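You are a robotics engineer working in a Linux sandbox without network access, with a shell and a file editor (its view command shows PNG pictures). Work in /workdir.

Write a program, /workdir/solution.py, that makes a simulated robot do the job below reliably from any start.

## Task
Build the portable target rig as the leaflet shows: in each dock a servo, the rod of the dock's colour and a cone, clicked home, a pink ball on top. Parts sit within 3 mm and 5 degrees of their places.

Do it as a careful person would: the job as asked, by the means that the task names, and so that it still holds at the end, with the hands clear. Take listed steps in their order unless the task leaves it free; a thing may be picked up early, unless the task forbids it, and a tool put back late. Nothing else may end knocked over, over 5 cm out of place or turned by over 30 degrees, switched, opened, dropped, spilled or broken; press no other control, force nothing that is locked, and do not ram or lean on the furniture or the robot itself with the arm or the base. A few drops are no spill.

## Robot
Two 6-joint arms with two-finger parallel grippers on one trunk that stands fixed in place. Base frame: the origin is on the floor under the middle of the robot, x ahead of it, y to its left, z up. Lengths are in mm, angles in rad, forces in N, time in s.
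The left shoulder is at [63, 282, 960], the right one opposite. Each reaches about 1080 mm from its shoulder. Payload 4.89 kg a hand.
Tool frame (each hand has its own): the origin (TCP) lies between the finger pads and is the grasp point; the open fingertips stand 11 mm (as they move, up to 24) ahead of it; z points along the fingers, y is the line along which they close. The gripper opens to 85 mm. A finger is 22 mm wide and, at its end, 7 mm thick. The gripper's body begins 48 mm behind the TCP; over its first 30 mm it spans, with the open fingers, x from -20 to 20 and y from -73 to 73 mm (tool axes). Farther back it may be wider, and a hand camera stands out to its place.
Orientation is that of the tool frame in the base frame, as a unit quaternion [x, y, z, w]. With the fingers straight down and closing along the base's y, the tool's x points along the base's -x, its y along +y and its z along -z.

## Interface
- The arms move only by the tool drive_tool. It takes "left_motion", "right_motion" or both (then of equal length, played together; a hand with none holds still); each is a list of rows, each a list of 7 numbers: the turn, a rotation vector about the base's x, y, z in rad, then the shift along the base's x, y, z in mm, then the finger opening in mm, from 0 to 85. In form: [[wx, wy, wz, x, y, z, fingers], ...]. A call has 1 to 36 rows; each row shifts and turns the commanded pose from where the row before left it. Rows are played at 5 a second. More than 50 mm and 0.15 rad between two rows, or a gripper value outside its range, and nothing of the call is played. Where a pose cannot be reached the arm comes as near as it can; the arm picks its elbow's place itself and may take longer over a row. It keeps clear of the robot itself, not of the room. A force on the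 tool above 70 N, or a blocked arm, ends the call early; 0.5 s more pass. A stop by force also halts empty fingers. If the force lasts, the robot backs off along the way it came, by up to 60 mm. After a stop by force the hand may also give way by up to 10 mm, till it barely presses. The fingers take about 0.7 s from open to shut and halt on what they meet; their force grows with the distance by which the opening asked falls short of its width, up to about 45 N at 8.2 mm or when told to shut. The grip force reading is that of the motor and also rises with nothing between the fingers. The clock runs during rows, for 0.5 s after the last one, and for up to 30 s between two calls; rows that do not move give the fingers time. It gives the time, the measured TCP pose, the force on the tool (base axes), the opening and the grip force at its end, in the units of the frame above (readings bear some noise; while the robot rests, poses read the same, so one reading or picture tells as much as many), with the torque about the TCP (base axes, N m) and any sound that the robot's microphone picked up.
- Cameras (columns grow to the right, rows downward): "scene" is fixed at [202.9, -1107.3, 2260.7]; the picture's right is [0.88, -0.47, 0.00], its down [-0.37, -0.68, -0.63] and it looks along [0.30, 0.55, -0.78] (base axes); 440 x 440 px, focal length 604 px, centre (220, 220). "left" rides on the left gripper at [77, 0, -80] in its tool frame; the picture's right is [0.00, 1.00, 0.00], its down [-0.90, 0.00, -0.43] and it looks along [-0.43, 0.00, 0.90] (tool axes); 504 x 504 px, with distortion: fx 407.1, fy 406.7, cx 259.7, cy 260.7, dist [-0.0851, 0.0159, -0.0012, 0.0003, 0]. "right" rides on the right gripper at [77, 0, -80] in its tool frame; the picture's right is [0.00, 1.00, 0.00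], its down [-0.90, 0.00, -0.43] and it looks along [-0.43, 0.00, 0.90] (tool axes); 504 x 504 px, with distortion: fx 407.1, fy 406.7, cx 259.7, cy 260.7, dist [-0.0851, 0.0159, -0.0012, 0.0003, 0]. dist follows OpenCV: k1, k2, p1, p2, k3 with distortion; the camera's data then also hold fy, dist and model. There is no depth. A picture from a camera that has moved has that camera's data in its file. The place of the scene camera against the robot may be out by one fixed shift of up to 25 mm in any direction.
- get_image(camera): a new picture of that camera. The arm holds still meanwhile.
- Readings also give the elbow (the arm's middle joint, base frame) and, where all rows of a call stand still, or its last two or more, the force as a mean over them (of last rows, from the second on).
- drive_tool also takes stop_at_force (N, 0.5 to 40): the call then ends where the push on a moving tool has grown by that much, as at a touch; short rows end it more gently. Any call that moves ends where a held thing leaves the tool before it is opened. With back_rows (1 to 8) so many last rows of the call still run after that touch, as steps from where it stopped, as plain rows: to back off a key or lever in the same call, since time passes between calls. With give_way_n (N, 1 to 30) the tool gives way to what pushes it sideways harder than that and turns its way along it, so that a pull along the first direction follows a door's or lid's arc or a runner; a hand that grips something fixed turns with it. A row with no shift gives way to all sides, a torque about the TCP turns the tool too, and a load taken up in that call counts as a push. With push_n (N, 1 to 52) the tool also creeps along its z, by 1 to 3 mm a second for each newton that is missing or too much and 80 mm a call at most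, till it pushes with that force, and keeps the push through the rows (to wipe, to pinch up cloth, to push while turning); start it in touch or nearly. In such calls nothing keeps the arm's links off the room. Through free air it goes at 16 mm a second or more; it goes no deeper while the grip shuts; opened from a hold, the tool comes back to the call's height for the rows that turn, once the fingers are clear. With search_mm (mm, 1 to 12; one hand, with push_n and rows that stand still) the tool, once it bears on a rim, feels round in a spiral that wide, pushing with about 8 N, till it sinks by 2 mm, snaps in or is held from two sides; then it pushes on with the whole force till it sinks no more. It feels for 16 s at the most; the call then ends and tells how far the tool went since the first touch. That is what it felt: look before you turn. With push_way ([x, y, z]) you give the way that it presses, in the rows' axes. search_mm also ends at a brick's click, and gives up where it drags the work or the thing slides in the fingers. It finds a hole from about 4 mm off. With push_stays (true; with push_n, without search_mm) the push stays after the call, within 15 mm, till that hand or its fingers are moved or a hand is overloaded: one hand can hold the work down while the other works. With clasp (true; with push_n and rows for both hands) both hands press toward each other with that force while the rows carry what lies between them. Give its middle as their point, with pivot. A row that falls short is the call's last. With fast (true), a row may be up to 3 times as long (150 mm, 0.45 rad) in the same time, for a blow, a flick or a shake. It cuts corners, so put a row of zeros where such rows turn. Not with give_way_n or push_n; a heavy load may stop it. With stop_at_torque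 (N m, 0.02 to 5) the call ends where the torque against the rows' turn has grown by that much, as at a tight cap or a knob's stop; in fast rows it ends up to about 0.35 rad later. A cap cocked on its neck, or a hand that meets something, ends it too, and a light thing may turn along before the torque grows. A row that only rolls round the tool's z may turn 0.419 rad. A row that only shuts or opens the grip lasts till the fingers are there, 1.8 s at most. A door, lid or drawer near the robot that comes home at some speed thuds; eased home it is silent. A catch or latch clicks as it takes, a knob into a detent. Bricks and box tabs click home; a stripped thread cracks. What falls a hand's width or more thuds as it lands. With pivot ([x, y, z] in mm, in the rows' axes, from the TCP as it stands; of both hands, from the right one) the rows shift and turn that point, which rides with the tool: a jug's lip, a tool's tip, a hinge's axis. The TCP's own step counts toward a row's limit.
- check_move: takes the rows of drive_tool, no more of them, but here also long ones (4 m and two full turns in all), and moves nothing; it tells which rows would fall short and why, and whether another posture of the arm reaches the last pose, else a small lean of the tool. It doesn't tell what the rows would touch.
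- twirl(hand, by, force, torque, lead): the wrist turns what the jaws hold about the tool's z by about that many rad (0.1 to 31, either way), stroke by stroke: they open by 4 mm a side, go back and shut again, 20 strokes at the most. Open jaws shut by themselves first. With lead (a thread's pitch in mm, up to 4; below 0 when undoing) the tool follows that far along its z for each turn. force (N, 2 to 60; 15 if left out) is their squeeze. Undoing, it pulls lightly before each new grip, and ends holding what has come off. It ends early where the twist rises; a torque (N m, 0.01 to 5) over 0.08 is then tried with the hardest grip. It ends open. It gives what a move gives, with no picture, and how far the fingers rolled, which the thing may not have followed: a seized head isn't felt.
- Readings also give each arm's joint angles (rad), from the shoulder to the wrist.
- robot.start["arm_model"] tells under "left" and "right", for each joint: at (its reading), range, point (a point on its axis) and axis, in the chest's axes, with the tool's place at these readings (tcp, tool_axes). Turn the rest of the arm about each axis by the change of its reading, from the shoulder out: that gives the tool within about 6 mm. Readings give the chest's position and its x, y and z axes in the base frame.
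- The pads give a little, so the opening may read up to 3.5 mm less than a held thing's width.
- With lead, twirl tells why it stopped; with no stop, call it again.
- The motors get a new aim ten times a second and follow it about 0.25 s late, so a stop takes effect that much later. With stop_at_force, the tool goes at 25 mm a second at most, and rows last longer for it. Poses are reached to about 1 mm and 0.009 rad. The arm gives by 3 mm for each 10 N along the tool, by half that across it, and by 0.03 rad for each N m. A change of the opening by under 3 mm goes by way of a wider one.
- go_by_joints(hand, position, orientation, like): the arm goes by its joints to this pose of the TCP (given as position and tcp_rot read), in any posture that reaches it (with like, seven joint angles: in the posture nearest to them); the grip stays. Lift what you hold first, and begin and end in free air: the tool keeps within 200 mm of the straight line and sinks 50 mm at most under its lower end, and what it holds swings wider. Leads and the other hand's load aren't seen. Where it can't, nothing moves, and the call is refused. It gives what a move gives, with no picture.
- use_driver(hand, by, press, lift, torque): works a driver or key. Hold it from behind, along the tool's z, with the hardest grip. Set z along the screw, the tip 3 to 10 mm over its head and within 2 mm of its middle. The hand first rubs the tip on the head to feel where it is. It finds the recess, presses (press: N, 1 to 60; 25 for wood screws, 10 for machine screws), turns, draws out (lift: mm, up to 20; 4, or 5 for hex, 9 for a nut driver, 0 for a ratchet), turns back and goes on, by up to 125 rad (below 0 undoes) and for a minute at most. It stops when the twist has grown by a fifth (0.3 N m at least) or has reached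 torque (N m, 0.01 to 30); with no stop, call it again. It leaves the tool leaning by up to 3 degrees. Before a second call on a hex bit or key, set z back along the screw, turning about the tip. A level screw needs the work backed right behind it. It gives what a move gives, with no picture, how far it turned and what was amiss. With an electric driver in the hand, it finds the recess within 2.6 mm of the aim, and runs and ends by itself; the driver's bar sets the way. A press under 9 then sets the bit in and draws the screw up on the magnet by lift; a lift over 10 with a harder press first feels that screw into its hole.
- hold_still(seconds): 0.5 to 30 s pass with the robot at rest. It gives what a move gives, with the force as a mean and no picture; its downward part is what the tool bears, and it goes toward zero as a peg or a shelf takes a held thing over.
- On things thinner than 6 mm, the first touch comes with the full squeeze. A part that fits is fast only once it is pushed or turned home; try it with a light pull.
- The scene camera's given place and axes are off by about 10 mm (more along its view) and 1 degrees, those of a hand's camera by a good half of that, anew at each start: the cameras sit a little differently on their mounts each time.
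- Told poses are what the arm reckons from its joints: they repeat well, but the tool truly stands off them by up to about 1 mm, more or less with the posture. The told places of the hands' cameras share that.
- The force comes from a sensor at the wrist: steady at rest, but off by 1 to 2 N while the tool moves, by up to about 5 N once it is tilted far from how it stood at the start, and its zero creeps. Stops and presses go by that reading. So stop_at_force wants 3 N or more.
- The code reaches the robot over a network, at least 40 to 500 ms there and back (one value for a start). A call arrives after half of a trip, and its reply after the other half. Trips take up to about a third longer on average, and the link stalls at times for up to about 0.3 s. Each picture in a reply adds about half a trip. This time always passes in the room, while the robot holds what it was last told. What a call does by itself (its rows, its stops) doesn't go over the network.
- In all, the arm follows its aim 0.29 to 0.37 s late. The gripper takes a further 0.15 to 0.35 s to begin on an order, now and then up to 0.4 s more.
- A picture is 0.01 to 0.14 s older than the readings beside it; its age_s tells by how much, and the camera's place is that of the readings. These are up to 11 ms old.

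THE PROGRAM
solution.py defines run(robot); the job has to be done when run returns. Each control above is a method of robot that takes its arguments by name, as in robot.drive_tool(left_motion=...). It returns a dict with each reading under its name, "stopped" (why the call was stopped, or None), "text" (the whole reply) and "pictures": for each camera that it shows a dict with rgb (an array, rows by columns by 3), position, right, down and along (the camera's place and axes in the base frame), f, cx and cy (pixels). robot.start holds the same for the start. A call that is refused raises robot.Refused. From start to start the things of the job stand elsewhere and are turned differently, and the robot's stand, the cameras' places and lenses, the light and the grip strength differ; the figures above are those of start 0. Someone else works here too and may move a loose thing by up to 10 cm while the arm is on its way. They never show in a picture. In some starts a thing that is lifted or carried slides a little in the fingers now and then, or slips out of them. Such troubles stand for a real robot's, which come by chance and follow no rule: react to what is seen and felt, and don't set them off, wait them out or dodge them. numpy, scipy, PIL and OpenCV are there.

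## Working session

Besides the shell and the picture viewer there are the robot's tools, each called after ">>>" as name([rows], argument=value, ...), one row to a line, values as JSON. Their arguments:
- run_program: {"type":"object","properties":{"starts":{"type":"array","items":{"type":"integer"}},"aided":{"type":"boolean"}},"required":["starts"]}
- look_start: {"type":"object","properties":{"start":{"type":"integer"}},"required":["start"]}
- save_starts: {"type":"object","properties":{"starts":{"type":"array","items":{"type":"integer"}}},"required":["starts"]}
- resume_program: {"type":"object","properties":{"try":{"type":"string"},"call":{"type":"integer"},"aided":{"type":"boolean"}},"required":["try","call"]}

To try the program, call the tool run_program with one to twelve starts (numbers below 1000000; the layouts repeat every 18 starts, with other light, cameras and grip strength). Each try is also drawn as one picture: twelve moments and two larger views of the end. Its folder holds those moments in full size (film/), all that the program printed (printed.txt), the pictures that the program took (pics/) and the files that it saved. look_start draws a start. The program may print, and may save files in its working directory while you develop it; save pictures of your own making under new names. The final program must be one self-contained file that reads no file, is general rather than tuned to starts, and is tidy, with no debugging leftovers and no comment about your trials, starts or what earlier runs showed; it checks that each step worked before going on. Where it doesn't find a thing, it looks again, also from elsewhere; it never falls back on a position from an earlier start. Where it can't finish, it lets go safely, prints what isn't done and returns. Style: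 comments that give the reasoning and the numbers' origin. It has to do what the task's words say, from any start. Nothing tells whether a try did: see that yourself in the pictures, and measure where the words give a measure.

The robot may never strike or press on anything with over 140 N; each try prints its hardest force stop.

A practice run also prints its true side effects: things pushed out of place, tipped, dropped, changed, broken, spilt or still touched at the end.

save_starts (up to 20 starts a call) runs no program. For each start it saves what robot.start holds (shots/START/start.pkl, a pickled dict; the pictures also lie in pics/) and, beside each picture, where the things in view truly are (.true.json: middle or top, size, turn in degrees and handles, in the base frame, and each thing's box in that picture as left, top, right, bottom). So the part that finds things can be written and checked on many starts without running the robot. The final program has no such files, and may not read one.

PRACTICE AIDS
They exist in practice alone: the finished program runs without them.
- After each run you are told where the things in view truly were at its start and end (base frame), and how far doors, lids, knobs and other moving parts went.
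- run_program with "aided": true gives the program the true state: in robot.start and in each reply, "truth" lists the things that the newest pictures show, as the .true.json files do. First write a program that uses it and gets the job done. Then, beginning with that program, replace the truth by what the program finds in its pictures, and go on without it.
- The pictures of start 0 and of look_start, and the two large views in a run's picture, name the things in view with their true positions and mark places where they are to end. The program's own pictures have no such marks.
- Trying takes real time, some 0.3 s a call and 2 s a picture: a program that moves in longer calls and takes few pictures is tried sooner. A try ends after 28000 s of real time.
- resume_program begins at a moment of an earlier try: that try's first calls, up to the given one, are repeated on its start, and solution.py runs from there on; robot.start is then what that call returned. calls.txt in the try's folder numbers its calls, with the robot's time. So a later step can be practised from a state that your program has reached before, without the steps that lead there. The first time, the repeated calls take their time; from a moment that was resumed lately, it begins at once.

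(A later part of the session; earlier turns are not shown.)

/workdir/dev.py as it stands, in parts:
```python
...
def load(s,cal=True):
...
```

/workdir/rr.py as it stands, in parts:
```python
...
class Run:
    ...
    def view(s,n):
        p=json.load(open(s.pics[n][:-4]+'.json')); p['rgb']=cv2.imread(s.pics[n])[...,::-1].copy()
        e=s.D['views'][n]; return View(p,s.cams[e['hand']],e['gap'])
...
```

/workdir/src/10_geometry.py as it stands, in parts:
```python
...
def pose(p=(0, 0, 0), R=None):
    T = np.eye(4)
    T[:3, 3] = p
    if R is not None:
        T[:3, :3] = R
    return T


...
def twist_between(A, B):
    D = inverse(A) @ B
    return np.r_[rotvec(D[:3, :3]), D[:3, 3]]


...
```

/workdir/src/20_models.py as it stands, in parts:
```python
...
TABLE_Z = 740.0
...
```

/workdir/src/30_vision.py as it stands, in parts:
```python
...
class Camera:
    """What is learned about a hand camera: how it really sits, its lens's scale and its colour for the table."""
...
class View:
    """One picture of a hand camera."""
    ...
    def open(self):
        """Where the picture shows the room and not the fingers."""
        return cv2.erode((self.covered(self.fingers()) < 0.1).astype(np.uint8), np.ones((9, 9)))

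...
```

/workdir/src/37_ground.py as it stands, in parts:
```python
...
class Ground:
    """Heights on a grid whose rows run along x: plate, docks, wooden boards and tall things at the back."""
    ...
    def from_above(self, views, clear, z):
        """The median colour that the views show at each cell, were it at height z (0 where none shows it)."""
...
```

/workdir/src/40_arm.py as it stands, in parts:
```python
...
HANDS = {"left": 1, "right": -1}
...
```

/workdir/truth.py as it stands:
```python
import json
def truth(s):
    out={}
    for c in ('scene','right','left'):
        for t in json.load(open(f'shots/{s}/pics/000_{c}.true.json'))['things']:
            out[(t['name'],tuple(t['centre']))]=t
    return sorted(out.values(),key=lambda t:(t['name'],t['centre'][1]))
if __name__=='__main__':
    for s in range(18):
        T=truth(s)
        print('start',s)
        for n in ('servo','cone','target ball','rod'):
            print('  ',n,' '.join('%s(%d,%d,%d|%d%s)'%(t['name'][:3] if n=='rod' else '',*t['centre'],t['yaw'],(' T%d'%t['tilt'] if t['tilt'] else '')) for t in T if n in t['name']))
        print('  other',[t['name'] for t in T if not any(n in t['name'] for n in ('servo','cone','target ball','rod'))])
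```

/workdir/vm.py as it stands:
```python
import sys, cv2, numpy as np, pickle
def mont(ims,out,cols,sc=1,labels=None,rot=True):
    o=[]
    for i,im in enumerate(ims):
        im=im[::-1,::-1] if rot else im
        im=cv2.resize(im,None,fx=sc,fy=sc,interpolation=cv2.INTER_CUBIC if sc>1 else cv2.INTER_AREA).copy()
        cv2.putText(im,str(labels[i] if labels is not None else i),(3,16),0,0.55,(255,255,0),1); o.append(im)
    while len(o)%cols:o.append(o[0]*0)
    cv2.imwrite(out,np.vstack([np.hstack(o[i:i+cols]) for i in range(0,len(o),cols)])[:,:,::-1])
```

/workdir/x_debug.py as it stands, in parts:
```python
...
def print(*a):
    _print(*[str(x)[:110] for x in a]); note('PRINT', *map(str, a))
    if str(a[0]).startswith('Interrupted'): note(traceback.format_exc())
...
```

>>> run_program(starts=[42,43,44,45,46,47,48,49,50,51,52,53])

```text
start 42: the program ran to its end; ended at 925 s after 368 calls; force stops 0; side effects: none; picture: runs/019_start42/film.png
truly, at the start (base frame, mm): target ball middle [1019.0, -110.0, 769.0], turned 170.0 degrees; target ball middle [642.0, -334.0, 769.0], turned 150.0 degrees; target ball middle [800.0, -541.0, 769.0], turned -156.0 degrees; target ball middle [665.0, -91.0, 769.0], turned 66.0 degrees; target ball middle [635.0, -470.0, 769.0], turned -37.0 degrees; target servo middle [782.0, 513.0, 782.0], turned 62.0 degrees; red grip rod middle [872.0, 269.0, 787.0], turned -87.0 degrees; ball cone middle [851.0, -45.0, 779.0], turned 71.0 degrees; target servo middle [663.0, 261.0, 782.0], turned 69.0 degrees; blue grip rod middle [937.0, 377.0, 827.0], turned -87.0 degrees; ball cone middle [642.0, -194.0, 769.0], turned -39.0 degrees; target servo middle [686.0, 97.0, 782.0], turned -174.0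 degrees; yellow grip rod middle [869.0, 339.0, 797.0], turned -87.0 degrees; ball cone middle [898.0, -318.0, 779.0], turned 82.0 degrees; target servo middle [1022.0, 243.0, 782.0], turned 160.0 degrees; green grip rod middle [944.0, 237.0, 817.0], turned -87.0 degrees
truly, at the end (base frame, mm): target ball middle [790.0, -170.0, 1008.0], turned 121.0 degrees; target ball middle [870.0, 55.0, 1048.0], turned 150.0 degrees; target ball middle [790.0, -20.0, 988.0], turned -111.0 degrees; target ball middle [790.0, 130.0, 968.0], turned 81.0 degrees; target ball middle [870.0, -95.0, 1028.0], turned -7.0 degrees; target servo middle [790.0, -20.0, 795.0], turned 90.0 degrees; red grip rod middle [790.0, 130.0, 862.0], turned -103.0 degrees; ball cone middle [870.0, 55.0, 999.0], turned 73.0 degrees; target servo middle [790.0, -170.0, 795.0], turned 91.0 degrees; blue grip rod middle [870.0, 55.0, 902.0], turned -114.0 degrees; ball cone middle [870.0, -95.0, 979.0], turned -40.0 degrees; target servo middle [870.0, 55.0, 795.0], turned 90.0 degrees; yellow grip rod middle [790.0, -20.0, 872.0], turned -102.0 degrees; ball cone middle [790.0, -20.0, 939.0], turned 98.0 degrees; target servo middle [790.0, 130.0, 795.0], turned 90.0 degrees; green grip rod middle [870.0, -95.0, 892.0], turned -118.0 degrees
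The rig is built.
cpu 92 views 110 MB 461

start 43: the program ran to its end; ended at 866 s after 391 calls; force stops 0; side effects: none; picture: runs/019_start43/film.png
truly, at the start (base frame, mm): target ball middle [771.0, -284.0, 775.0], turned -150.0 degrees; target ball middle [970.0, -225.0, 769.0], turned -142.0 degrees; target ball middle [942.0, -584.0, 769.0], turned 117.0 degrees; target ball middle [686.0, -124.0, 769.0], turned 147.0 degrees; target ball middle [678.0, -218.0, 769.0], turned 169.0 degrees; target servo middle [652.0, 281.0, 782.0], turned 112.0 degrees; red grip rod middle [785.0, 221.0, 787.0], turned -84.0 degrees; ball cone middle [1000.0, 98.0, 769.0], turned 164.0 degrees; target servo middle [1070.0, 346.0, 782.0], turned -43.0 degrees; blue grip rod middle [844.0, 332.0, 827.0], turned -84.0 degrees; ball cone middle [1002.0, -57.0, 769.0], turned 27.0 degrees; target servo middle [858.0, 415.0, 782.0], turned 153.0 degrees; yellow grip rod middle [778.0, 291.0, 797.0], turned -84.0 degrees; ball cone middle [1073.0, -243.0, 769.0], turned 61.0 degrees; target servo middle [668.0, 127.0, 782.0], turned -157.0 degrees; green grip rod middle [858.0, 193.0, 817.0], turned -84.0 degrees
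truly, at the end (base frame, mm): target ball middle [870.0, -145.0, 1028.0], turned -104.0 degrees; target ball middle [790.0, -220.0, 1008.0], turned 157.0 degrees; target ball middle [790.0, -70.0, 988.0], turned 147.0 degrees; target ball middle [870.0, 5.0, 1048.0], turned 162.0 degrees; target ball middle [790.0, 80.0, 968.0], turned -175.0 degrees; target servo middle [790.0, -220.0, 795.0], turned 90.0 degrees; red grip rod middle [790.0, 80.0, 862.0], turned -99.0 degrees; ball cone middle [870.0, -145.0, 979.0], turned 158.0 degrees; target servo middle [790.0, 80.0, 795.0], turned -90.0 degrees; blue grip rod middle [870.0, 5.0, 902.0], turned -101.0 degrees; ball cone middle [790.0, 80.0, 919.0], turned 30.0 degrees; target servo middle [870.0, 5.0, 795.0], turned 90.0 degrees; yellow grip rod middle [790.0, -70.0, 872.0], turned -108.0 degrees; ball cone middle [790.0, -220.0, 959.0], turned 45.0 degrees; target servo middle [790.0, -70.0, 795.0], turned -90.0 degrees; green grip rod middle [870.0, -145.0, 892.0], turned -102.0 degrees
The rig is built.
cpu 102 views 114 MB 461

start 44: the program ran to its end; ended at 1047 s after 474 calls; force stops 0; side effects: none; picture: runs/019_start44/film.png
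truly, at the start (base frame, mm): target ball middle [1010.0, 44.0, 769.0], turned -16.0 degrees; target ball middle [1070.0, -191.0, 769.0], turned 137.0 degrees; target ball middle [850.0, -449.0, 769.0], turned -45.0 degrees; target ball middle [650.0, -82.0, 769.0], turned -124.0 degrees; target ball middle [707.0, -314.0, 775.0], turned -90.0 degrees; target servo middle [716.0, 459.0, 782.0], turned -177.0 degrees; red grip rod middle [849.0, 380.0, 787.0], turned -91.0 degrees; ball cone middle [992.0, 127.0, 769.0], turned 159.0 degrees; target servo middle [760.0, 354.0, 782.0], turned 47.0 degrees; blue grip rod middle [920.0, 484.0, 827.0], turned -91.0 degrees; ball cone middle [1048.0, -76.0, 769.0], turned -92.0 degrees; target servo middle [1034.0, 365.0, 782.0], turned -112.0 degrees; yellow grip rod middle [850.0, 450.0, 797.0], turned -91.0 degrees; ball cone middle [968.0, -438.0, 769.0], turned -143.0 degrees; target servo middle [672.0, 176.0, 782.0], turned -128.0 degrees; green grip rod middle [918.0, 344.0, 817.0], turned -91.0 degrees
truly, at the end (base frame, mm): target ball middle [790.0, 80.0, 988.0], turned -86.0 degrees; target ball middle [790.0, -70.0, 1008.0], turned 131.0 degrees; target ball middle [870.0, 155.0, 1048.0], turned -3.0 degrees; target ball middle [790.0, 230.0, 968.0], turned -94.0 degrees; target ball middle [870.0, 5.0, 1028.0], turned -75.0 degrees; target servo middle [870.0, 155.0, 795.0], turned 90.0 degrees; red grip rod middle [790.0, 230.0, 862.0], turned -104.0 degrees; ball cone middle [790.0, -70.0, 959.0], turned -170.0 degrees; target servo middle [790.0, 80.0, 795.0], turned 90.0 degrees; blue grip rod middle [870.0, 155.0, 902.0], turned -126.0 degrees; ball cone middle [870.0, 5.0, 979.0], turned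 -92.0 degrees; target servo middle [790.0, 230.0, 795.0], turned -90.0 degrees; yellow grip rod middle [790.0, 80.0, 872.0], turned -111.0 degrees; ball cone middle [790.0, 80.0, 939.0], turned -96.0 degrees; target servo middle [870.0, 5.0, 795.0], turned -90.0 degrees; green grip rod middle [870.0, 5.0, 892.0], turned -108.0 degrees
the ball has slipped from the fingers; looking again
the ball has slipped from the fingers; looking again
The rig is built.
cpu 105 views 152 MB 498

start 45: the program did not end by itself; ended at 70 s after 46 calls; force stops 0; side effects: none; picture: runs/019_start45/film.png
truly, at the start (base frame, mm): target ball middle [652.0, -193.0, 769.0], turned -152.0 degrees; target ball middle [949.0, -125.0, 769.0], turned 66.0 degrees; target ball middle [790.0, -564.0, 769.0], turned 18.0 degrees; target ball middle [698.0, -324.0, 775.0], turned -84.0 degrees; target ball middle [669.0, -82.0, 769.0], turned 63.0 degrees; target servo middle [912.0, 264.0, 782.0], turned -50.0 degrees; red grip rod middle [757.0, 319.0, 787.0], turned -99.0 degrees; ball cone middle [756.0, -34.0, 779.0], turned -116.0 degrees; target servo middle [953.0, 444.0, 782.0], turned 69.0 degrees; blue grip rod middle [842.0, 412.0, 827.0], turned -99.0 degrees; ball cone middle [685.0, -410.0, 781.0], turned 44.0 degrees; target servo middle [649.0, 117.0, 782.0], turned 107.0 degrees; yellow grip rod middle [768.0, 388.0, 797.0], turned -99.0 degrees; ball cone middle [982.0, -479.0, 756.0], turned -168.0 degrees; target servo middle [668.0, 482.0, 782.0], turned 144.0 degrees; green grip rod middle [821.0, 274.0, 817.0], turned -99.0 degrees
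truly, at the end (base frame, mm): target ball middle [652.0, -193.0, 769.0], turned -152.0 degrees; target ball middle [949.0, -125.0, 769.0], turned 66.0 degrees; target ball middle [790.0, -564.0, 769.0], turned 18.0 degrees; target ball middle [698.0, -324.0, 775.0], turned -84.0 degrees; target ball middle [669.0, -82.0, 769.0], turned 63.0 degrees; target servo middle [912.0, 264.0, 782.0], turned -50.0 degrees; red grip rod middle [757.0, 319.0, 787.0], turned -99.0 degrees; ball cone middle [756.0, -34.0, 779.0], turned -116.0 degrees; target servo middle [953.0, 444.0, 782.0], turned 69.0 degrees; blue grip rod middle [842.0, 412.0, 827.0], turned -99.0 degrees; ball cone middle [685.0, -410.0, 781.0], turned 44.0 degrees; target servo middle [649.0, 117.0, 782.0], turned 107.0 degrees; yellow grip rod middle [768.0, 388.0, 797.0], turned -99.0 degrees; ball cone middle [982.0, -479.0, 756.0], turned -168.0 degrees; target servo middle [668.0, 482.0, 782.0], turned 144.0 degrees; green grip rod middle [821.0, 274.0, 817.0], turned -99.0 degrees

start 46: the program ran to its end; ended at 1002 s after 433 calls; force stops 0; side effects: none; picture: runs/019_start46/film.png
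truly, at the start (base frame, mm): target ball middle [845.0, -622.0, 769.0], turned 104.0 degrees; target ball middle [951.0, -243.0, 769.0], turned 23.0 degrees; target ball middle [783.0, -508.0, 775.0], turned -90.0 degrees; target ball middle [785.0, -284.0, 775.0], turned -10.0 degrees; target ball middle [629.0, -534.0, 769.0], turned -134.0 degrees; target servo middle [742.0, 264.0, 782.0], turned 30.0 degrees; red grip rod middle [902.0, 231.0, 787.0], turned -91.0 degrees; ball cone middle [664.0, -210.0, 769.0], turned -150.0 degrees; target servo middle [802.0, 411.0, 782.0], turned 21.0 degrees; blue grip rod middle [975.0, 334.0, 827.0], turned -91.0 degrees; ball cone middle [914.0, -447.0, 779.0], turned 142.0 degrees; target servo middle [671.0, 134.0, 782.0], turned 148.0 degrees; yellow grip rod middle [904.0, 301.0, 797.0], turned -91.0 degrees; ball cone middle [723.0, -583.0, 769.0], turned 82.0 degrees; target servo middle [675.0, 344.0, 782.0], turned -73.0 degrees; green grip rod middle [972.0, 194.0, 817.0], turned -91.0 degrees
truly, at the end (base frame, mm): target ball middle [790.0, -70.0, 988.0], turned 149.0 degrees; target ball middle [870.0, -145.0, 1028.0], turned 8.0 degrees; target ball middle [790.0, -220.0, 1008.0], turned -75.0 degrees; target ball middle [790.0, 80.0, 968.0], turned -113.0 degrees; target ball middle [870.0, 5.0, 1048.0], turned -88.0 degrees; target servo middle [790.0, -70.0, 795.0], turned 90.0 degrees; red grip rod middle [790.0, 80.0, 862.0], turned -113.0 degrees; ball cone middle [790.0, 80.0, 919.0], turned -121.0 degrees; target servo middle [870.0, 5.0, 795.0], turned -90.0 degrees; blue grip rod middle [870.0, 5.0, 902.0], turned -108.0 degrees; ball cone middle [790.0, -220.0, 959.0], turned -150.0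 degrees; target servo middle [790.0, -220.0, 795.0], turned 90.0 degrees; yellow grip rod middle [790.0, -70.0, 872.0], turned -115.0 degrees; ball cone middle [870.0, 5.0, 999.0], turned 127.0 degrees; target servo middle [870.0, -145.0, 795.0], turned -90.0 degrees; green grip rod middle [870.0, -145.0, 892.0], turned -121.0 degrees
the servo has slipped from the fingers; looking again
the servo has slipped from the fingers; looking again
the fingers did not get the cone; looking again
The rig is built.
cpu 228 views 132 MB 466

start 47: the program ran to its end; ended at 2374 s after 954 calls; force stops 0; side effects: none; picture: runs/019_start47/film.png
truly, at the start (base frame, mm): target ball middle [783.0, -282.0, 775.0], turned -90.0 degrees; target ball middle [783.0, -370.0, 775.0], turned -90.0 degrees; target ball middle [958.0, -175.0, 769.0], turned -64.0 degrees; target ball middle [697.0, -558.0, 769.0], turned -168.0 degrees; target ball middle [651.0, -380.0, 769.0], turned -9.0 degrees; target servo middle [660.0, 203.0, 782.0], turned 33.0 degrees; red grip rod middle [882.0, 274.0, 787.0], turned -60.0 degrees; ball cone middle [966.0, -460.0, 779.0], turned 3.0 degrees; target servo middle [697.0, 409.0, 782.0], turned 22.0 degrees; blue grip rod middle [890.0, 400.0, 827.0], turned -60.0 degrees; ball cone middle [695.0, -127.0, 769.0], turned 63.0 degrees; target servo middle [743.0, 305.0, 782.0], turned -5.0 degrees; yellow grip rod middle [847.0, 335.0, 797.0], turned -60.0 degrees; ball cone middle [849.0, -47.0, 779.0], turned 19.0 degrees; target servo middle [972.0, 141.0, 782.0], turned -68.0 degrees; green grip rod middle [960.0, 279.0, 817.0], turned -60.0 degrees
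truly, at the end (base frame, mm): target ball middle [790.0, 130.0, 968.0], turned -31.0 degrees; target ball middle [790.0, -20.0, 988.0], turned -135.0 degrees; target ball middle [870.0, -95.0, 1028.0], turned -94.0 degrees; target ball middle [870.0, 55.0, 1048.0], turned -109.0 degrees; target ball middle [790.0, -170.0, 1008.0], turned 5.0 degrees; target servo middle [870.0, -95.0, 795.0], turned 90.0 degrees; red grip rod middle [790.0, 130.0, 862.0], turned -106.0 degrees; ball cone middle [790.0, 130.0, 919.0], turned 46.0 degrees; target servo middle [790.0, -20.0, 795.0], turned -90.0 degrees; blue grip rod middle [870.0, 55.0, 902.0], turned -54.0 degrees; ball cone middle [870.0, 55.0, 999.0], turned 77.0 degrees; target servo middle [790.0, 130.0, 795.0], turned -91.0 degrees; yellow grip rod middle [790.0, -20.0, 872.0], turned -83.0 degrees; ball cone middle [870.0, -95.0, 979.0], turned 19.0 degrees; target servo middle [790.0, -170.0, 795.0], turned -89.0 degrees; green grip rod middle [870.0, -95.0, 892.0], turned -56.0 degrees
the fingers met something at the servo; looking again
the fingers met something at the servo; looking again
the fingers met something at the white rod; looking again
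the fingers met something at the white rod; looking again
the fingers met something at the green rod; looking again
the fingers met something at the blue rod; looking again
the fingers met something at the red rod; looking again
the fingers met something at the red rod; looking again
the ball has slid in the fingers; looking again
the ball has slid in the fingers; looking again
the fingers met something at the ball; looking again
the ball has slid in the fingers; looking again
the fingers met something at the ball; looking again
the fingers met something at the ball; looking again
the ball has slid in the fingers; looking again
the fingers met something at the ball; looking again
the fingers did not get the ball; looking again
the fingers met something at the ball; looking again
the ball has slid in the fingers; looking again
the ball has slipped from the fingers; looking again
the fingers did not get the ball; looking again
the ball has slid in the fingers; looking again
The rig is built.
cpu 270 views 316 MB 455

start 48: the program ran to its end; ended at 898 s after 402 calls; force stops 0; side effects: none; picture: runs/019_start48/film.png
truly, at the start (base frame, mm): target ball middle [783.0, -332.0, 775.0], turned -90.0 degrees; target ball middle [783.0, -420.0, 775.0], turned -90.0 degrees; target ball middle [790.0, -625.0, 769.0], turned -97.0 degrees; target ball middle [643.0, -401.0, 769.0], turned 115.0 degrees; target ball middle [664.0, -226.0, 769.0], turned 40.0 degrees; target servo middle [874.0, 399.0, 782.0], turned -130.0 degrees; red grip rod middle [765.0, 214.0, 787.0], turned -88.0 degrees; ball cone middle [833.0, -105.0, 779.0], turned 167.0 degrees; target servo middle [652.0, 166.0, 782.0], turned -124.0 degrees; blue grip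 rod middle [830.0, 321.0, 827.0], turned -88.0 degrees; ball cone middle [765.0, -184.0, 779.0], turned 74.0 degrees; target servo middle [984.0, 51.0, 782.0], turned -95.0 degrees; yellow grip rod middle [762.0, 284.0, 797.0], turned -88.0 degrees; ball cone middle [1074.0, -369.0, 769.0], turned -95.0 degrees; target servo middle [663.0, 7.0, 782.0], turned 73.0 degrees; green grip rod middle [836.0, 182.0, 817.0], turned -88.0 degrees
truly, at the end (base frame, mm): target ball middle [870.0, -145.0, 1028.0], turned -66.0 degrees; target ball middle [790.0, -220.0, 1008.0], turned -75.0 degrees; target ball middle [870.0, 5.0, 1048.0], turned -52.0 degrees; target ball middle [790.0, -70.0, 988.0], turned 145.0 degrees; target ball middle [790.0, 80.0, 968.0], turned 70.0 degrees; target servo middle [870.0, -145.0, 795.0], turned -90.0 degrees; red grip rod middle [790.0, 80.0, 862.0], turned -87.0 degrees; ball cone middle [790.0, -220.0, 959.0], turned -139.0 degrees; target servo middle [790.0, -220.0, 795.0], turned -90.0 degrees; blue grip rod middle [870.0, 5.0, 902.0], turned -100.0 degrees; ball cone middle [790.0, 80.0, 919.0], turned 98.0 degrees; target servo middle [790.0, 80.0, 795.0], turned -90.0 degrees; yellow grip rod middle [790.0, -70.0, 872.0], turned -116.0 degrees; ball cone middle [790.0, -70.0, 939.0], turned -80.0 degrees; target servo middle [870.0, 5.0, 795.0], turned 90.0 degrees; green grip rod middle [870.0, -145.0, 892.0], turned -102.0 degrees
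the cone is not where it was; looking again
The rig is built.
cpu 106 views 120 MB 459

start 49: the program ran to its end; ended at 1201 s after 495 calls; force stops 0; side effects: none; picture: runs/019_start49/film.png
truly, at the start (base frame, mm): target ball middle [999.0, -292.0, 769.0], turned -6.0 degrees; target ball middle [711.0, -667.0, 769.0], turned 157.0 degrees; target ball middle [783.0, -558.0, 775.0], turned -90.0 degrees; target ball middle [640.0, -240.0, 769.0], turned 161.0 degrees; target ball middle [732.0, -334.0, 775.0], turned -52.0 degrees; target servo middle [723.0, 251.0, 782.0], turned -125.0 degrees; red grip rod middle [836.0, 250.0, 787.0], turned -116.0 degrees; ball cone middle [1014.0, -178.0, 769.0], turned -16.0 degrees; target servo middle [651.0, 14.0, 782.0], turned -140.0 degrees; blue grip rod middle [945.0, 313.0, 827.0], turned -116.0 degrees; ball cone middle [914.0, -455.0, 779.0], turned 87.0 degrees; target servo middle [670.0, -89.0, 782.0], turned -6.0 degrees; yellow grip rod middle [867.0, 313.0, 797.0], turned -116.0 degrees; ball cone middle [858.0, -564.0, 779.0], turned -108.0 degrees; target servo middle [652.0, 158.0, 782.0], turned -67.0 degrees; green grip rod middle [883.0, 188.0, 817.0], turned -116.0 degrees
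truly, at the end (base frame, mm): target ball middle [790.0, -270.0, 1008.0], turned 116.0 degrees; target ball middle [870.0, -45.0, 1048.0], turned -157.0 degrees; target ball middle [870.0, -195.0, 1028.0], turned -75.0 degrees; target ball middle [790.0, 30.0, 968.0], turned 163.0 degrees; target ball middle [790.0, -120.0, 988.0], turned -123.0 degrees; target servo middle [870.0, -45.0, 795.0], turned -90.0 degrees; red grip rod middle [790.0, 30.0, 862.0], turned -132.0 degrees; ball cone middle [790.0, -120.0, 939.0], turned -151.0 degrees; target servo middle [790.0, -120.0, 795.0], turned -90.0 degrees; blue grip rod middle [870.0, -45.0, 902.0], turned -131.0 degrees; ball cone middle [790.0, 30.0, 919.0], turned 131.0 degrees; target servo middle [870.0, -195.0, 795.0], turned -90.0 degrees; yellow grip rod middle [790.0, -120.0, 872.0], turned -147.0 degrees; ball cone middle [870.0, -45.0, 999.0], turned -80.0 degrees; target servo middle [790.0, -270.0, 795.0], turned -90.0 degrees; green grip rod middle [870.0, -195.0, 892.0], turned -143.0 degrees
the cone is not where it was; looking again
the ball has slid in the fingers; looking again
the ball has slid in the fingers; looking again
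the ball has slid in the fingers; looking again
The rig is built.
cpu 114 views 155 MB 498

start 50: the program did not end by itself; ended at 131 s after 61 calls; force stops 0; side effects: none; picture: runs/019_start50/film.png
truly, at the start (base frame, mm): target ball middle [675.0, -64.0, 769.0], turned 103.0 degrees; target ball middle [690.0, -152.0, 769.0], turned 177.0 degrees; target ball middle [786.0, -184.0, 775.0], turned -81.0 degrees; target ball middle [707.0, -276.0, 775.0], turned -90.0 degrees; target ball middle [692.0, -511.0, 769.0], turned -153.0 degrees; target servo middle [1077.0, 290.0, 782.0], turned -22.0 degrees; red grip rod middle [857.0, 311.0, 787.0], turned -88.0 degrees; ball cone middle [934.0, -146.0, 769.0], turned -43.0 degrees; target servo middle [675.0, 397.0, 782.0], turned 155.0 degrees; blue grip rod middle [923.0, 418.0, 827.0], turned -88.0 degrees; ball cone middle [896.0, -508.0, 769.0], turned -70.0 degrees; target servo middle [916.0, 493.0, 782.0], turned -108.0 degrees; yellow grip rod middle [854.0, 381.0, 797.0], turned -88.0 degrees; ball cone middle [1057.0, -297.0, 769.0], turned -56.0 degrees; target servo middle [1012.0, 288.0, 782.0], turned -87.0 degrees; green grip rod middle [928.0, 278.0, 817.0], turned -88.0 degrees
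truly, at the end (base frame, mm): target ball middle [675.0, -64.0, 769.0], turned 103.0 degrees; target ball middle [690.0, -152.0, 769.0], turned 177.0 degrees; target ball middle [786.0, -184.0, 775.0], turned -81.0 degrees; target ball middle [707.0, -276.0, 775.0], turned -90.0 degrees; target ball middle [692.0, -511.0, 769.0], turned -153.0 degrees; target servo middle [1077.0, 290.0, 782.0], turned -22.0 degrees; red grip rod middle [857.0, 311.0, 787.0], turned -88.0 degrees; ball cone middle [934.0, -146.0, 769.0], turned -43.0 degrees; target servo middle [675.0, 397.0, 782.0], turned 155.0 degrees; blue grip rod middle [923.0, 418.0, 827.0], turned -88.0 degrees; ball cone middle [896.0, -508.0, 769.0], turned -70.0 degrees; target servo middle [916.0, 493.0, 782.0], turned -108.0 degrees; yellow grip rod middle [854.0, 381.0, 797.0], turned -88.0 degrees; ball cone middle [1057.0, -297.0, 769.0], turned -56.0 degrees; target servo middle [1012.0, 288.0, 782.0], turned -87.0 degrees; green grip rod middle [928.0, 278.0, 817.0], turned -88.0 degrees

start 51: the program did not end by itself; ended at 144 s after 62 calls; force stops 0; side effects: none; picture: runs/019_start51/film.png
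truly, at the start (base frame, mm): target ball middle [671.0, 43.0, 769.0], turned 66.0 degrees; target ball middle [1048.0, -142.0, 769.0], turned 151.0 degrees; target ball middle [958.0, -451.0, 769.0], turned -149.0 degrees; target ball middle [698.0, -309.0, 775.0], turned -175.0 degrees; target ball middle [861.0, -481.0, 769.0], turned 131.0 degrees; target servo middle [1042.0, 574.0, 782.0], turned -3.0 degrees; red grip rod middle [810.0, 396.0, 787.0], turned -85.0 degrees; ball cone middle [698.0, -435.0, 769.0], turned 153.0 degrees; target servo middle [641.0, 164.0, 782.0], turned -69.0 degrees; blue grip rod middle [871.0, 507.0, 827.0], turned -85.0 degrees; ball cone middle [964.0, 40.0, 769.0], turned -145.0 degrees; target servo middle [1041.0, 141.0, 782.0], turned 78.0 degrees; yellow grip rod middle [804.0, 466.0, 797.0], turned -85.0 degrees; ball cone middle [770.0, -234.0, 781.0], turned 153.0 degrees; target servo middle [684.0, 292.0, 782.0], turned -99.0 degrees; green grip rod middle [883.0, 367.0, 817.0], turned -85.0 degrees
truly, at the end (base frame, mm): target ball middle [671.0, 43.0, 769.0], turned 66.0 degrees; target ball middle [1048.0, -142.0, 769.0], turned 151.0 degrees; target ball middle [958.0, -451.0, 769.0], turned -149.0 degrees; target ball middle [698.0, -309.0, 775.0], turned -175.0 degrees; target ball middle [861.0, -481.0, 769.0], turned 131.0 degrees; target servo middle [1042.0, 574.0, 782.0], turned -3.0 degrees; red grip rod middle [810.0, 396.0, 787.0], turned -85.0 degrees; ball cone middle [698.0, -435.0, 769.0], turned 153.0 degrees; target servo middle [641.0, 164.0, 782.0], turned -69.0 degrees; blue grip rod middle [871.0, 507.0, 827.0], turned -85.0 degrees; ball cone middle [964.0, 40.0, 769.0], turned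 -145.0 degrees; target servo middle [1041.0, 141.0, 782.0], turned 78.0 degrees; yellow grip rod middle [804.0, 466.0, 797.0], turned -85.0 degrees; ball cone middle [770.0, -234.0, 781.0], turned 153.0 degrees; target servo middle [684.0, 292.0, 782.0], turned -99.0 degrees; green grip rod middle [883.0, 367.0, 817.0], turned -85.0 degrees

start 52: the program ran to its end; ended at 1010 s after 470 calls; force stops 0; side effects: none; picture: runs/019_start52/film.png
truly, at the start (base frame, mm): target ball middle [654.0, -173.0, 769.0], turned -134.0 degrees; target ball middle [885.0, -565.0, 769.0], turned 33.0 degrees; target ball middle [783.0, -458.0, 775.0], turned -90.0 degrees; target ball middle [781.0, -574.0, 769.0], turned -62.0 degrees; target ball middle [653.0, -444.0, 769.0], turned 61.0 degrees; target servo middle [1002.0, 264.0, 782.0], turned 101.0 degrees; red grip rod middle [838.0, 299.0, 787.0], turned -101.0 degrees; ball cone middle [847.0, -248.0, 762.0], turned 0.0 degrees; target servo middle [753.0, 430.0, 782.0], turned 144.0 degrees; blue grip rod middle [927.0, 389.0, 827.0], turned -101.0 degrees; ball cone middle [760.0, -234.0, 769.0], turned -134.0 degrees; target servo middle [705.0, 357.0, 782.0], turned -62.0 degrees; yellow grip rod middle [851.0, 368.0, 797.0], turned -101.0 degrees; ball cone middle [957.0, -135.0, 769.0], turned -12.0 degrees; target servo middle [987.0, 126.0, 782.0], turned -120.0 degrees; green grip rod middle [900.0, 251.0, 817.0], turned -101.0 degrees
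truly, at the end (base frame, mm): target ball middle [790.0, 130.0, 968.0], turned -119.0 degrees; target ball middle [790.0, -20.0, 988.0], turned 63.0 degrees; target ball middle [790.0, -170.0, 1008.0], turned -60.0 degrees; target ball middle [870.0, 55.0, 1048.0], turned -17.0 degrees; target ball middle [870.0, -95.0, 1028.0], turned 77.0 degrees; target servo middle [790.0, 130.0, 795.0], turned 90.0 degrees; red grip rod middle [790.0, 130.0, 862.0], turned -116.0 degrees; ball cone middle [870.0, -95.0, 979.0], turned 123.0 degrees; target servo middle [790.0, -20.0, 795.0], turned 90.0 degrees; blue grip rod middle [870.0, 55.0, 902.0], turned -116.0 degrees; ball cone middle [870.0, 55.0, 999.0], turned -117.0 degrees; target servo middle [790.0, -170.0, 795.0], turned -90.0 degrees; yellow grip rod middle [790.0, -20.0, 872.0], turned -128.0 degrees; ball cone middle [790.0, -170.0, 959.0], turned -172.0 degrees; target servo middle [870.0, -95.0, 795.0], turned -90.0 degrees; green grip rod middle [870.0, -95.0, 892.0], turned -129.0 degrees
the cone has slipped from the fingers; looking again
the cone could not be put in its place; looking again
The rig is built.
cpu 126 views 147 MB 460

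start 53: the program ran to its end; ended at 895 s after 396 calls; force stops 0; side effects: none; picture: runs/019_start53/film.png
truly, at the start (base frame, mm): target ball middle [904.0, -546.0, 769.0], turned -82.0 degrees; target ball middle [991.0, -158.0, 769.0], turned 113.0 degrees; target ball middle [778.0, -550.0, 769.0], turned 130.0 degrees; target ball middle [631.0, -215.0, 769.0], turned 92.0 degrees; target ball middle [633.0, -484.0, 769.0], turned 135.0 degrees; target servo middle [984.0, 236.0, 782.0], turned 123.0 degrees; red grip rod middle [814.0, 267.0, 787.0], turned -83.0 degrees; ball cone middle [868.0, -421.0, 779.0], turned -144.0 degrees; target servo middle [773.0, 485.0, 782.0], turned 164.0 degrees; blue grip rod middle [871.0, 379.0, 827.0], turned -83.0 degrees; ball cone middle [1045.0, 53.0, 769.0], turned -55.0 degrees; target servo middle [1062.0, 402.0, 782.0], turned 92.0 degrees; yellow grip rod middle [806.0, 336.0, 797.0], turned -83.0 degrees; ball cone middle [849.0, -170.0, 779.0], turned 93.0 degrees; target servo middle [649.0, 137.0, 782.0], turned 73.0 degrees; green grip rod middle [888.0, 241.0, 817.0], turned -83.0 degrees
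truly, at the end (base frame, mm): target ball middle [870.0, -95.0, 1028.0], turned -52.0 degrees; target ball middle [790.0, -170.0, 1008.0], turned 86.0 degrees; target ball middle [870.0, 55.0, 1048.0], turned 175.0 degrees; target ball middle [790.0, 130.0, 968.0], turned 121.0 degrees; target ball middle [790.0, -20.0, 988.0], turned 165.0 degrees; target servo middle [870.0, 55.0, 795.0], turned 90.0 degrees; red grip rod middle [790.0, 130.0, 862.0], turned -98.0 degrees; ball cone middle [870.0, 55.0, 999.0], turned -100.0 degrees; target servo middle [790.0, -20.0, 795.0], turned 90.0 degrees; blue grip rod middle [870.0, 55.0, 902.0], turned -101.0 degrees; ball cone middle [790.0, -20.0, 939.0], turned -23.0 degrees; target servo middle [790.0, 130.0, 795.0], turned 90.0 degrees; yellow grip rod middle [790.0, -20.0, 872.0], turned -98.0 degrees; ball cone middle [790.0, -170.0, 959.0], turned 93.0 degrees; target servo middle [790.0, -170.0, 795.0], turned 90.0 degrees; green grip rod middle [870.0, -95.0, 892.0], turned -114.0 degrees
the cone has slipped from the fingers; looking again
The rig is built.
cpu 96 views 123 MB 460
```

```bash
cd /workdir; free -m; cat /sys/fs/cgroup/memory.max /sys/fs/cgroup/memory.events /sys/fs/cgroup/memory.peak 2>/dev/null; dmesg 2>/dev/null | tail -5; for s in 45 50 51; do echo == $s; ls runs/019_start$s; tail -3 runs/019_start$s/calls.txt | cut -c1-200; tail -5 runs/019_start$s/printed.txt;  tail -3 runs/019_start$s/log.txt; done
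```

```text
               total        used        free      shared  buff/cache   available
Mem:            3984         346        3604          13         267        3638
Swap:              0           0           0
== 45
calls.txt
film
film.png
log.txt
pics
printed.txt
solution.py
44 67.3 s get_image
45 69.7 s drive_tool
46 69.8 s get_image
  69.7 found green [822.3 273.6 816.1] 0.00
  69.7 found yellow [768.7 388.1 796.2] 0.00
  69.7 stock 20
== 50
calls.txt
film
film.png
log.txt
pics
printed.txt
solution.py
59 123.4 s drive_tool
60 123.4 s get_image
61 130.6 s drive_tool
 115.8 held #24  0.80 [0.4 -0.0 -0.0 0.2 0.4 -0.2] 48.50
 120.0 set [0.4 -0.2 -0.1] [-0.2 0.7 2.1]
 123.4 after #25  0.86 [0.0 -0.0 -0.0 0.1 0.2 -0.2]
== 51
calls.txt
film
film.png
log.txt
pics
printed.txt
solution.py
60 128.9 s drive_tool
61 129.4 s get_image
62 144.0 s drive_tool
 125.2 set [0.2 0.3 -0.0] [0.0 1.5 0.0]
 128.9 after #25  0.86 [0.0 -0.1 0.0 -0.2 0.5 -0.4]
 128.9 move left cone(964,39,768 l0)->[732.0 616.0 768.8] cost 3.8 tilt 32 w48
```

```bash
cd /workdir; grep -v "inspect" runs/019_start47/log.txt | sed -n 21,75p | cut -c1-190
```

```text
 304.6 stock 18
 304.6 move right cone(849,-47,778 l0)->[684.0 -8.0 768.8] cost 3.7 tilt 24 w48
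 340.7 take #66  0.87 [-0.0 -0.0 -0.0 0.5 0.1 -0.1]
 350.0 shut 48.10 48.80
 352.9 held #67  0.84 [0.8 -0.0 -0.0 -0.2 0.6 -0.2] 48.10
 356.5 held #68  0.87 [0.8 0.0 -0.0 -0.2 0.6 -0.2] 48.10
 362.0 set [0.5 0.3 -0.6] [-0.4 0.3 0.1]
 366.3 after #69  0.85 [-0.0 -0.1 0.0 -0.3 -0.1 -0.4]
 366.3 move right ball(784,-370,772 l0)->[660.0 88.0 769.0] cost 16.4 tilt 0 w58
 375.2 take #70  0.90 [0.0 0.0 0.0 -0.2 0.1 0.2]
 384.8 shut 36.90 58.00
 387.7 held #71  0.56 [-0.0 0.0 0.0 -0.0 -0.1 -3.4] 36.90
 395.4 held #72  0.49 [0.0 0.0 -0.0 -0.2 -0.0 -0.1] 36.90
 403.4 set [-0.3 0.4 -2.1] [-0.4 -0.3 -0.3]
 407.8 after #73  0.83 [0.0 0.0 0.0 -1.3 -0.4 0.0]
 407.8 move right ball(783,-282,773 l0)->[732.0 232.0 769.0] cost 13.7 tilt 0 w58
 413.5 take #74  0.89 [0.0 0.0 0.0 -0.2 0.1 0.1]
 423.6 shut 36.90 58.00
 426.7 held #75  0.57 [0.0 0.0 -0.0 0.2 -0.1 -3.4] 36.90
 434.2 held #76  0.56 [-0.0 -0.0 0.0 -0.2 -0.0 -0.1] 37.20
 440.6 set [-0.4 0.6 -2.0] [-0.4 -0.5 -0.1]
 445.3 after #77  0.78 [0.0 0.0 0.0 -1.3 0.4 0.1]
 468.2 move left servo(970,140,784 l0)->white cost 3.9 tilt 24 w47
 475.3 take #78  0.76 [0.1 -0.0 0.1 0.3 0.2 -0.8]
 480.5   met None [0.0 0.0 0.1 0.4 1.3 -1.7] [0.1 -0.2 -0.2]
 484.6 shut 48.10 47.80
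 487.2 held #79  0.65 [-0.6 -0.2 -0.0 0.0 1.7 -2.1] 48.10
 492.9 held #80  0.64 [-0.5 0.1 0.1 -0.2 -0.4 -0.1] 48.10
 492.9 seat #80  0.89 481.31 [-0.0 -0.0 -0.0 -0.3 -0.1 -0.2]
 498.2   press [-0.8 0.4 1.7] True [2.1 -2.3 0.3]
 503.1 after #81  0.77 [-0.1 -0.0 0.7 0.0 0.3 -0.1]
 514.9 move right servo(660,202,781 l0)->green cost 4.4 tilt 12 w26
 522.2 take #82  0.82 [-0.0 -0.1 0.4 0.7 0.4 0.0]
 531.2 shut 26.80 26.80
 533.7 held #83  0.71 [0.2 0.2 0.1 -0.6 0.0 -0.4] 26.80
 538.8 held #84  0.67 [0.2 0.3 0.1 -0.7 -0.0 -0.4] 26.80
 538.8 seat #84  0.62 529.85 [0.0 -0.0 0.0 0.5 0.2 0.0]
 543.9   press [-0.6 1.7 -0.4] True [0.5 1.4 -0.4]
 548.4 after #85  0.74 [-0.0 0.0 -0.0 1.0 -0.7 0.1]
 558.3 move left servo(697,408,781 l0)->yellow cost 4.3 tilt 12 w26
 563.6 take #86  0.70 [-0.0 -0.0 -0.3 0.5 0.5 -0.1]
 568.7   met None [0.2 0.1 -0.2 -0.1 0.4 -2.7] [-0.2 -1.2 0.0]
 572.1 shut 27.20 26.80
 574.7 held #87  0.65 [0.1 -0.3 0.2 -0.0 0.2 -0.1] 27.20
 581.4 held #88  0.68 [0.0 -0.3 0.0 -0.1 0.1 -0.1] 26.80
 581.4 seat #88  0.64 619.86 [-0.0 -0.0 -0.0 0.2 -0.4 -0.1]
 586.6   press [-0.3 1.1 2.6] False [0.3 -4.1 4.6]
 589.0   press [-0.2 0.8 1.5] True [-1.5 -3.6 14.5]
 593.9 after #89  0.72 [0.0 -0.0 0.2 0.7 0.2 -0.2]
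 593.9 move left servo(743,304,781 l0)->blue cost 4.4 tilt 24 w47
 606.5 take #90  0.80 [0.1 -0.1 -0.1 -0.7 0.6 -0.0]
 611.5   met None [0.0 -0.1 -0.1 1.7 -0.5 -2.7] [-1.1 -0.7 0.0]
 615.4 PRINT the fingers met something at the servo; looking again
 636.7 found servo [743.3 304.5 781.9] 0.00
 636.7 stock 18
```

>>> save_starts(starts=[42,43,44,45,46,47,48,49,50,51,52,53])

```text
shots/42: start.pkl, pics/000_scene.true.json, pics/000_right.true.json, pics/000_left.true.json
shots/43: start.pkl, pics/000_scene.true.json, pics/000_right.true.json, pics/000_left.true.json
shots/44: start.pkl, pics/000_scene.true.json, pics/000_right.true.json, pics/000_left.true.json
shots/45: start.pkl, pics/000_scene.true.json, pics/000_right.true.json, pics/000_left.true.json
shots/46: start.pkl, pics/000_scene.true.json, pics/000_right.true.json, pics/000_left.true.json
shots/47: start.pkl, pics/000_scene.true.json, pics/000_right.true.json, pics/000_left.true.json
shots/48: start.pkl, pics/000_scene.true.json, pics/000_right.true.json, pics/000_left.true.json
shots/49: start.pkl, pics/000_scene.true.json, pics/000_right.true.json, pics/000_left.true.json
shots/50: start.pkl, pics/000_scene.true.json, pics/000_right.true.json, pics/000_left.true.json
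shots/51: start.pkl, pics/000_scene.true.json, pics/000_right.true.json, pics/000_left.true.json
shots/52: start.pkl, pics/000_scene.true.json, pics/000_right.true.json, pics/000_left.true.json
shots/53: start.pkl, pics/000_scene.true.json, pics/000_right.true.json, pics/000_left.true.json
```

```bash
cd /workdir; cat > t.py <<'E'
from dev import *
for f in sorted(glob.glob('shots/*/start.pkl'),key=lambda f:int(f.split('/')[1])):
    s=pickle.load(open(f,'rb')); out=f.split('/')[1]
    for h in HANDS:
        v=View(s['pictures'][h],Camera(),85); T=pose(s[h+'_position'],Rotation.from_quat(s[h+'_tcp_rot']).as_matrix())
        out+='  %s f%.0f'%((twist_between(T,v.tool)*[57.3,57.3,57.3,1,1,1]).round(1),v.told_focal[0])
    print(out)
E
python3 t.py
```

```text
0  [-0.  -0.  -0.  -0.5 -0.  -0.3] f407  [-0.1 -0.  -0.  -0.   0.6 -0. ] f407
1  [ 0.   0.  -0.1  0.5 -0.3 -0. ] f407  [ 0.  -0.   0.  -0.5 -0.  -0.2] f407
2  [-0.   0.   0.1 -0.3 -0.1  0.3] f407  [-0.1 -0.   0.1  0.3  0.3 -0. ] f407
3  [ 0.   0.  -0.   0.7 -0.5 -0.1] f407  [ 0.1  0.   0.1 -0.6 -0.5  1. ] f407
4  [ 0.1 -0.  -0.1 -0.  -0.1  0.1] f407  [ 0.1  0.1 -0.  -0.   0.5 -0. ] f407
5  [ 0.   0.  -0.1  0.4  0.3 -0.2] f407  [-0.   0.1 -0.1  0.9 -0.2 -0.1] f407
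6  [-0.   0.   0.1  0.2 -0.4  0. ] f407  [-0.1  0.   0.1  1.4  0.1  0.5] f407
7  [ 0.  -0.1 -0.   0.9 -0.1  0.1] f407  [-0.  -0.1 -0.  -0.3 -0.6 -0.2] f407
8  [ 0.1 -0.  -0.   0.3 -0.4  0.1] f407  [ 0.1  0.  -0.1  0.1  0.1 -0.4] f407
9  [ 0.1  0.1  0.   0.2 -0.6  0. ] f407  [ 0.1  0.1 -0.   0.2 -0.3 -0.2] f407
10  [-0.1  0.   0.   0.1 -0.3 -0.4] f407  [-0.1 -0.  -0.  -0.3  0.2 -0.2] f407
11  [ 0.  -0.   0.   0.5  0.4  0. ] f407  [ 0.1 -0.  -0.   0.2 -0.7 -0.2] f407
12  [ 0.   0.   0.  -0.4  0.5 -0.1] f407  [-0.1 -0.1  0.1  0.5  0.3 -0.4] f407
13  [0.1 0.1 0.  0.3 0.3 0.1] f407  [ 0.   0.   0.1  0.7 -0.4 -0.2] f407
14  [-0.2 -0.1  0.  -0.1  0.  -0.1] f407  [-0.1 -0.1 -0.   0.2  0.5 -0.1] f407
15  [ 0.   0.  -0.   0.5  0.4  0.1] f407  [ 0.   0.1 -0.   0.8  0.  -0.1] f407
16  [-0.   0.1  0.1  0.4  0.2 -0. ] f407  [-0.1  0.1  0.1  0.5 -0.4 -0.2] f407
17  [0.  0.1 0.  0.6 0.5 0.1] f407  [ 0.   0.1  0.   0.7  0.2 -0.1] f407
42  [-0.   0.   0.   0.1 -0.7 -0.3] f407  [ 0.  -0.   0.  -0.5 -0.3 -0.2] f407
43  [ 0.   0.1 -0.1  0.  -0.2  0.1] f407  [-0.  -0.  -0.   0.1  0.4 -0. ] f407
44  [-0.1  0.  -0.1  0.   0.6 -0.2] f407  [-0.  -0.  -0.1  0.5 -0.  -0.1] f407
45  [ 0.1 -0.   0.1  0.1  0.2 -0.2] f407  [ 0.  -0.  -0.   0.8  0.   0.1] f407
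46  [ 0.1 -0.  -0.   0.2 -0.6  0.1] f407  [-0.   0.  -0.  -0.1 -0.  -0.1] f407
47  [ 0.   0.  -0.  -1.1 -0.5  2.9] f407  [-0.   0.  -0.1  0.1 -0.1 -0.3] f407
48  [ 0.   0.   0.1 -0.2  0.1  0. ] f407  [0.  0.  0.  0.  0.7 0.3] f407
49  [-0.   0.  -0.   0.9  0.2  0.2] f407  [-0.   0.1  0.   0.8 -0.1 -0.2] f407
50  [-0.1  0.  -0.  -0.3  0.5  0. ] f407  [-0.1 -0.  -0.   0.2  0.8 -0.1] f407
51  [-0.   0.  -0.1  0.2 -0.5 -0. ] f407  [-0.   0.2 -0.1 -0.1  0.1  0.1] f407
52  [-0.   0.1 -0.1  0.6  0.7 -0.1] f407  [-0.   0.1 -0.1  0.6  0.  -0.2] f407
53  [-0.   0.1 -0.   0.5  0.3 -0. ] f407  [-0.   0.   0.   0.7 -0.  -0.1] f407
```

```bash
cd /workdir; cat > t.py <<'E'
from rr import *
R=Run('019_start47')
V=[R.view(n) for n in range(22)]
print([c.grey for c in R.cams.values()])
G=Ground(V,R.plate)
col=G.from_above(V,[v.open for v in V],TABLE_Z)
im=np.clip(col*170,0,255).astype(np.uint8)
for m,c in ((G.table,(0,255,0)),(G.height>0,(255,0,0)),(G.height>300,(255,0,255))):
    cs,_=cv2.findContours(m.astype(np.uint8),cv2.RETR_LIST,cv2.CHAIN_APPROX_NONE); cv2.drawContours(im,cs,-1,c,1)
top=cv2.resize(im[::-1,::-1],None,fx=1.5,fy=1.5)
row=np.hstack([cv2.resize(V[n].rgb,(300,300)) for n in (1,11,12,20)])
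cv2.imwrite('/tmp/a.png',np.vstack([top,row])[...,::-1])
E
python3 t.py
```

```text
[array([132., 123., 113.]), array([123., 117., 109.])]
```

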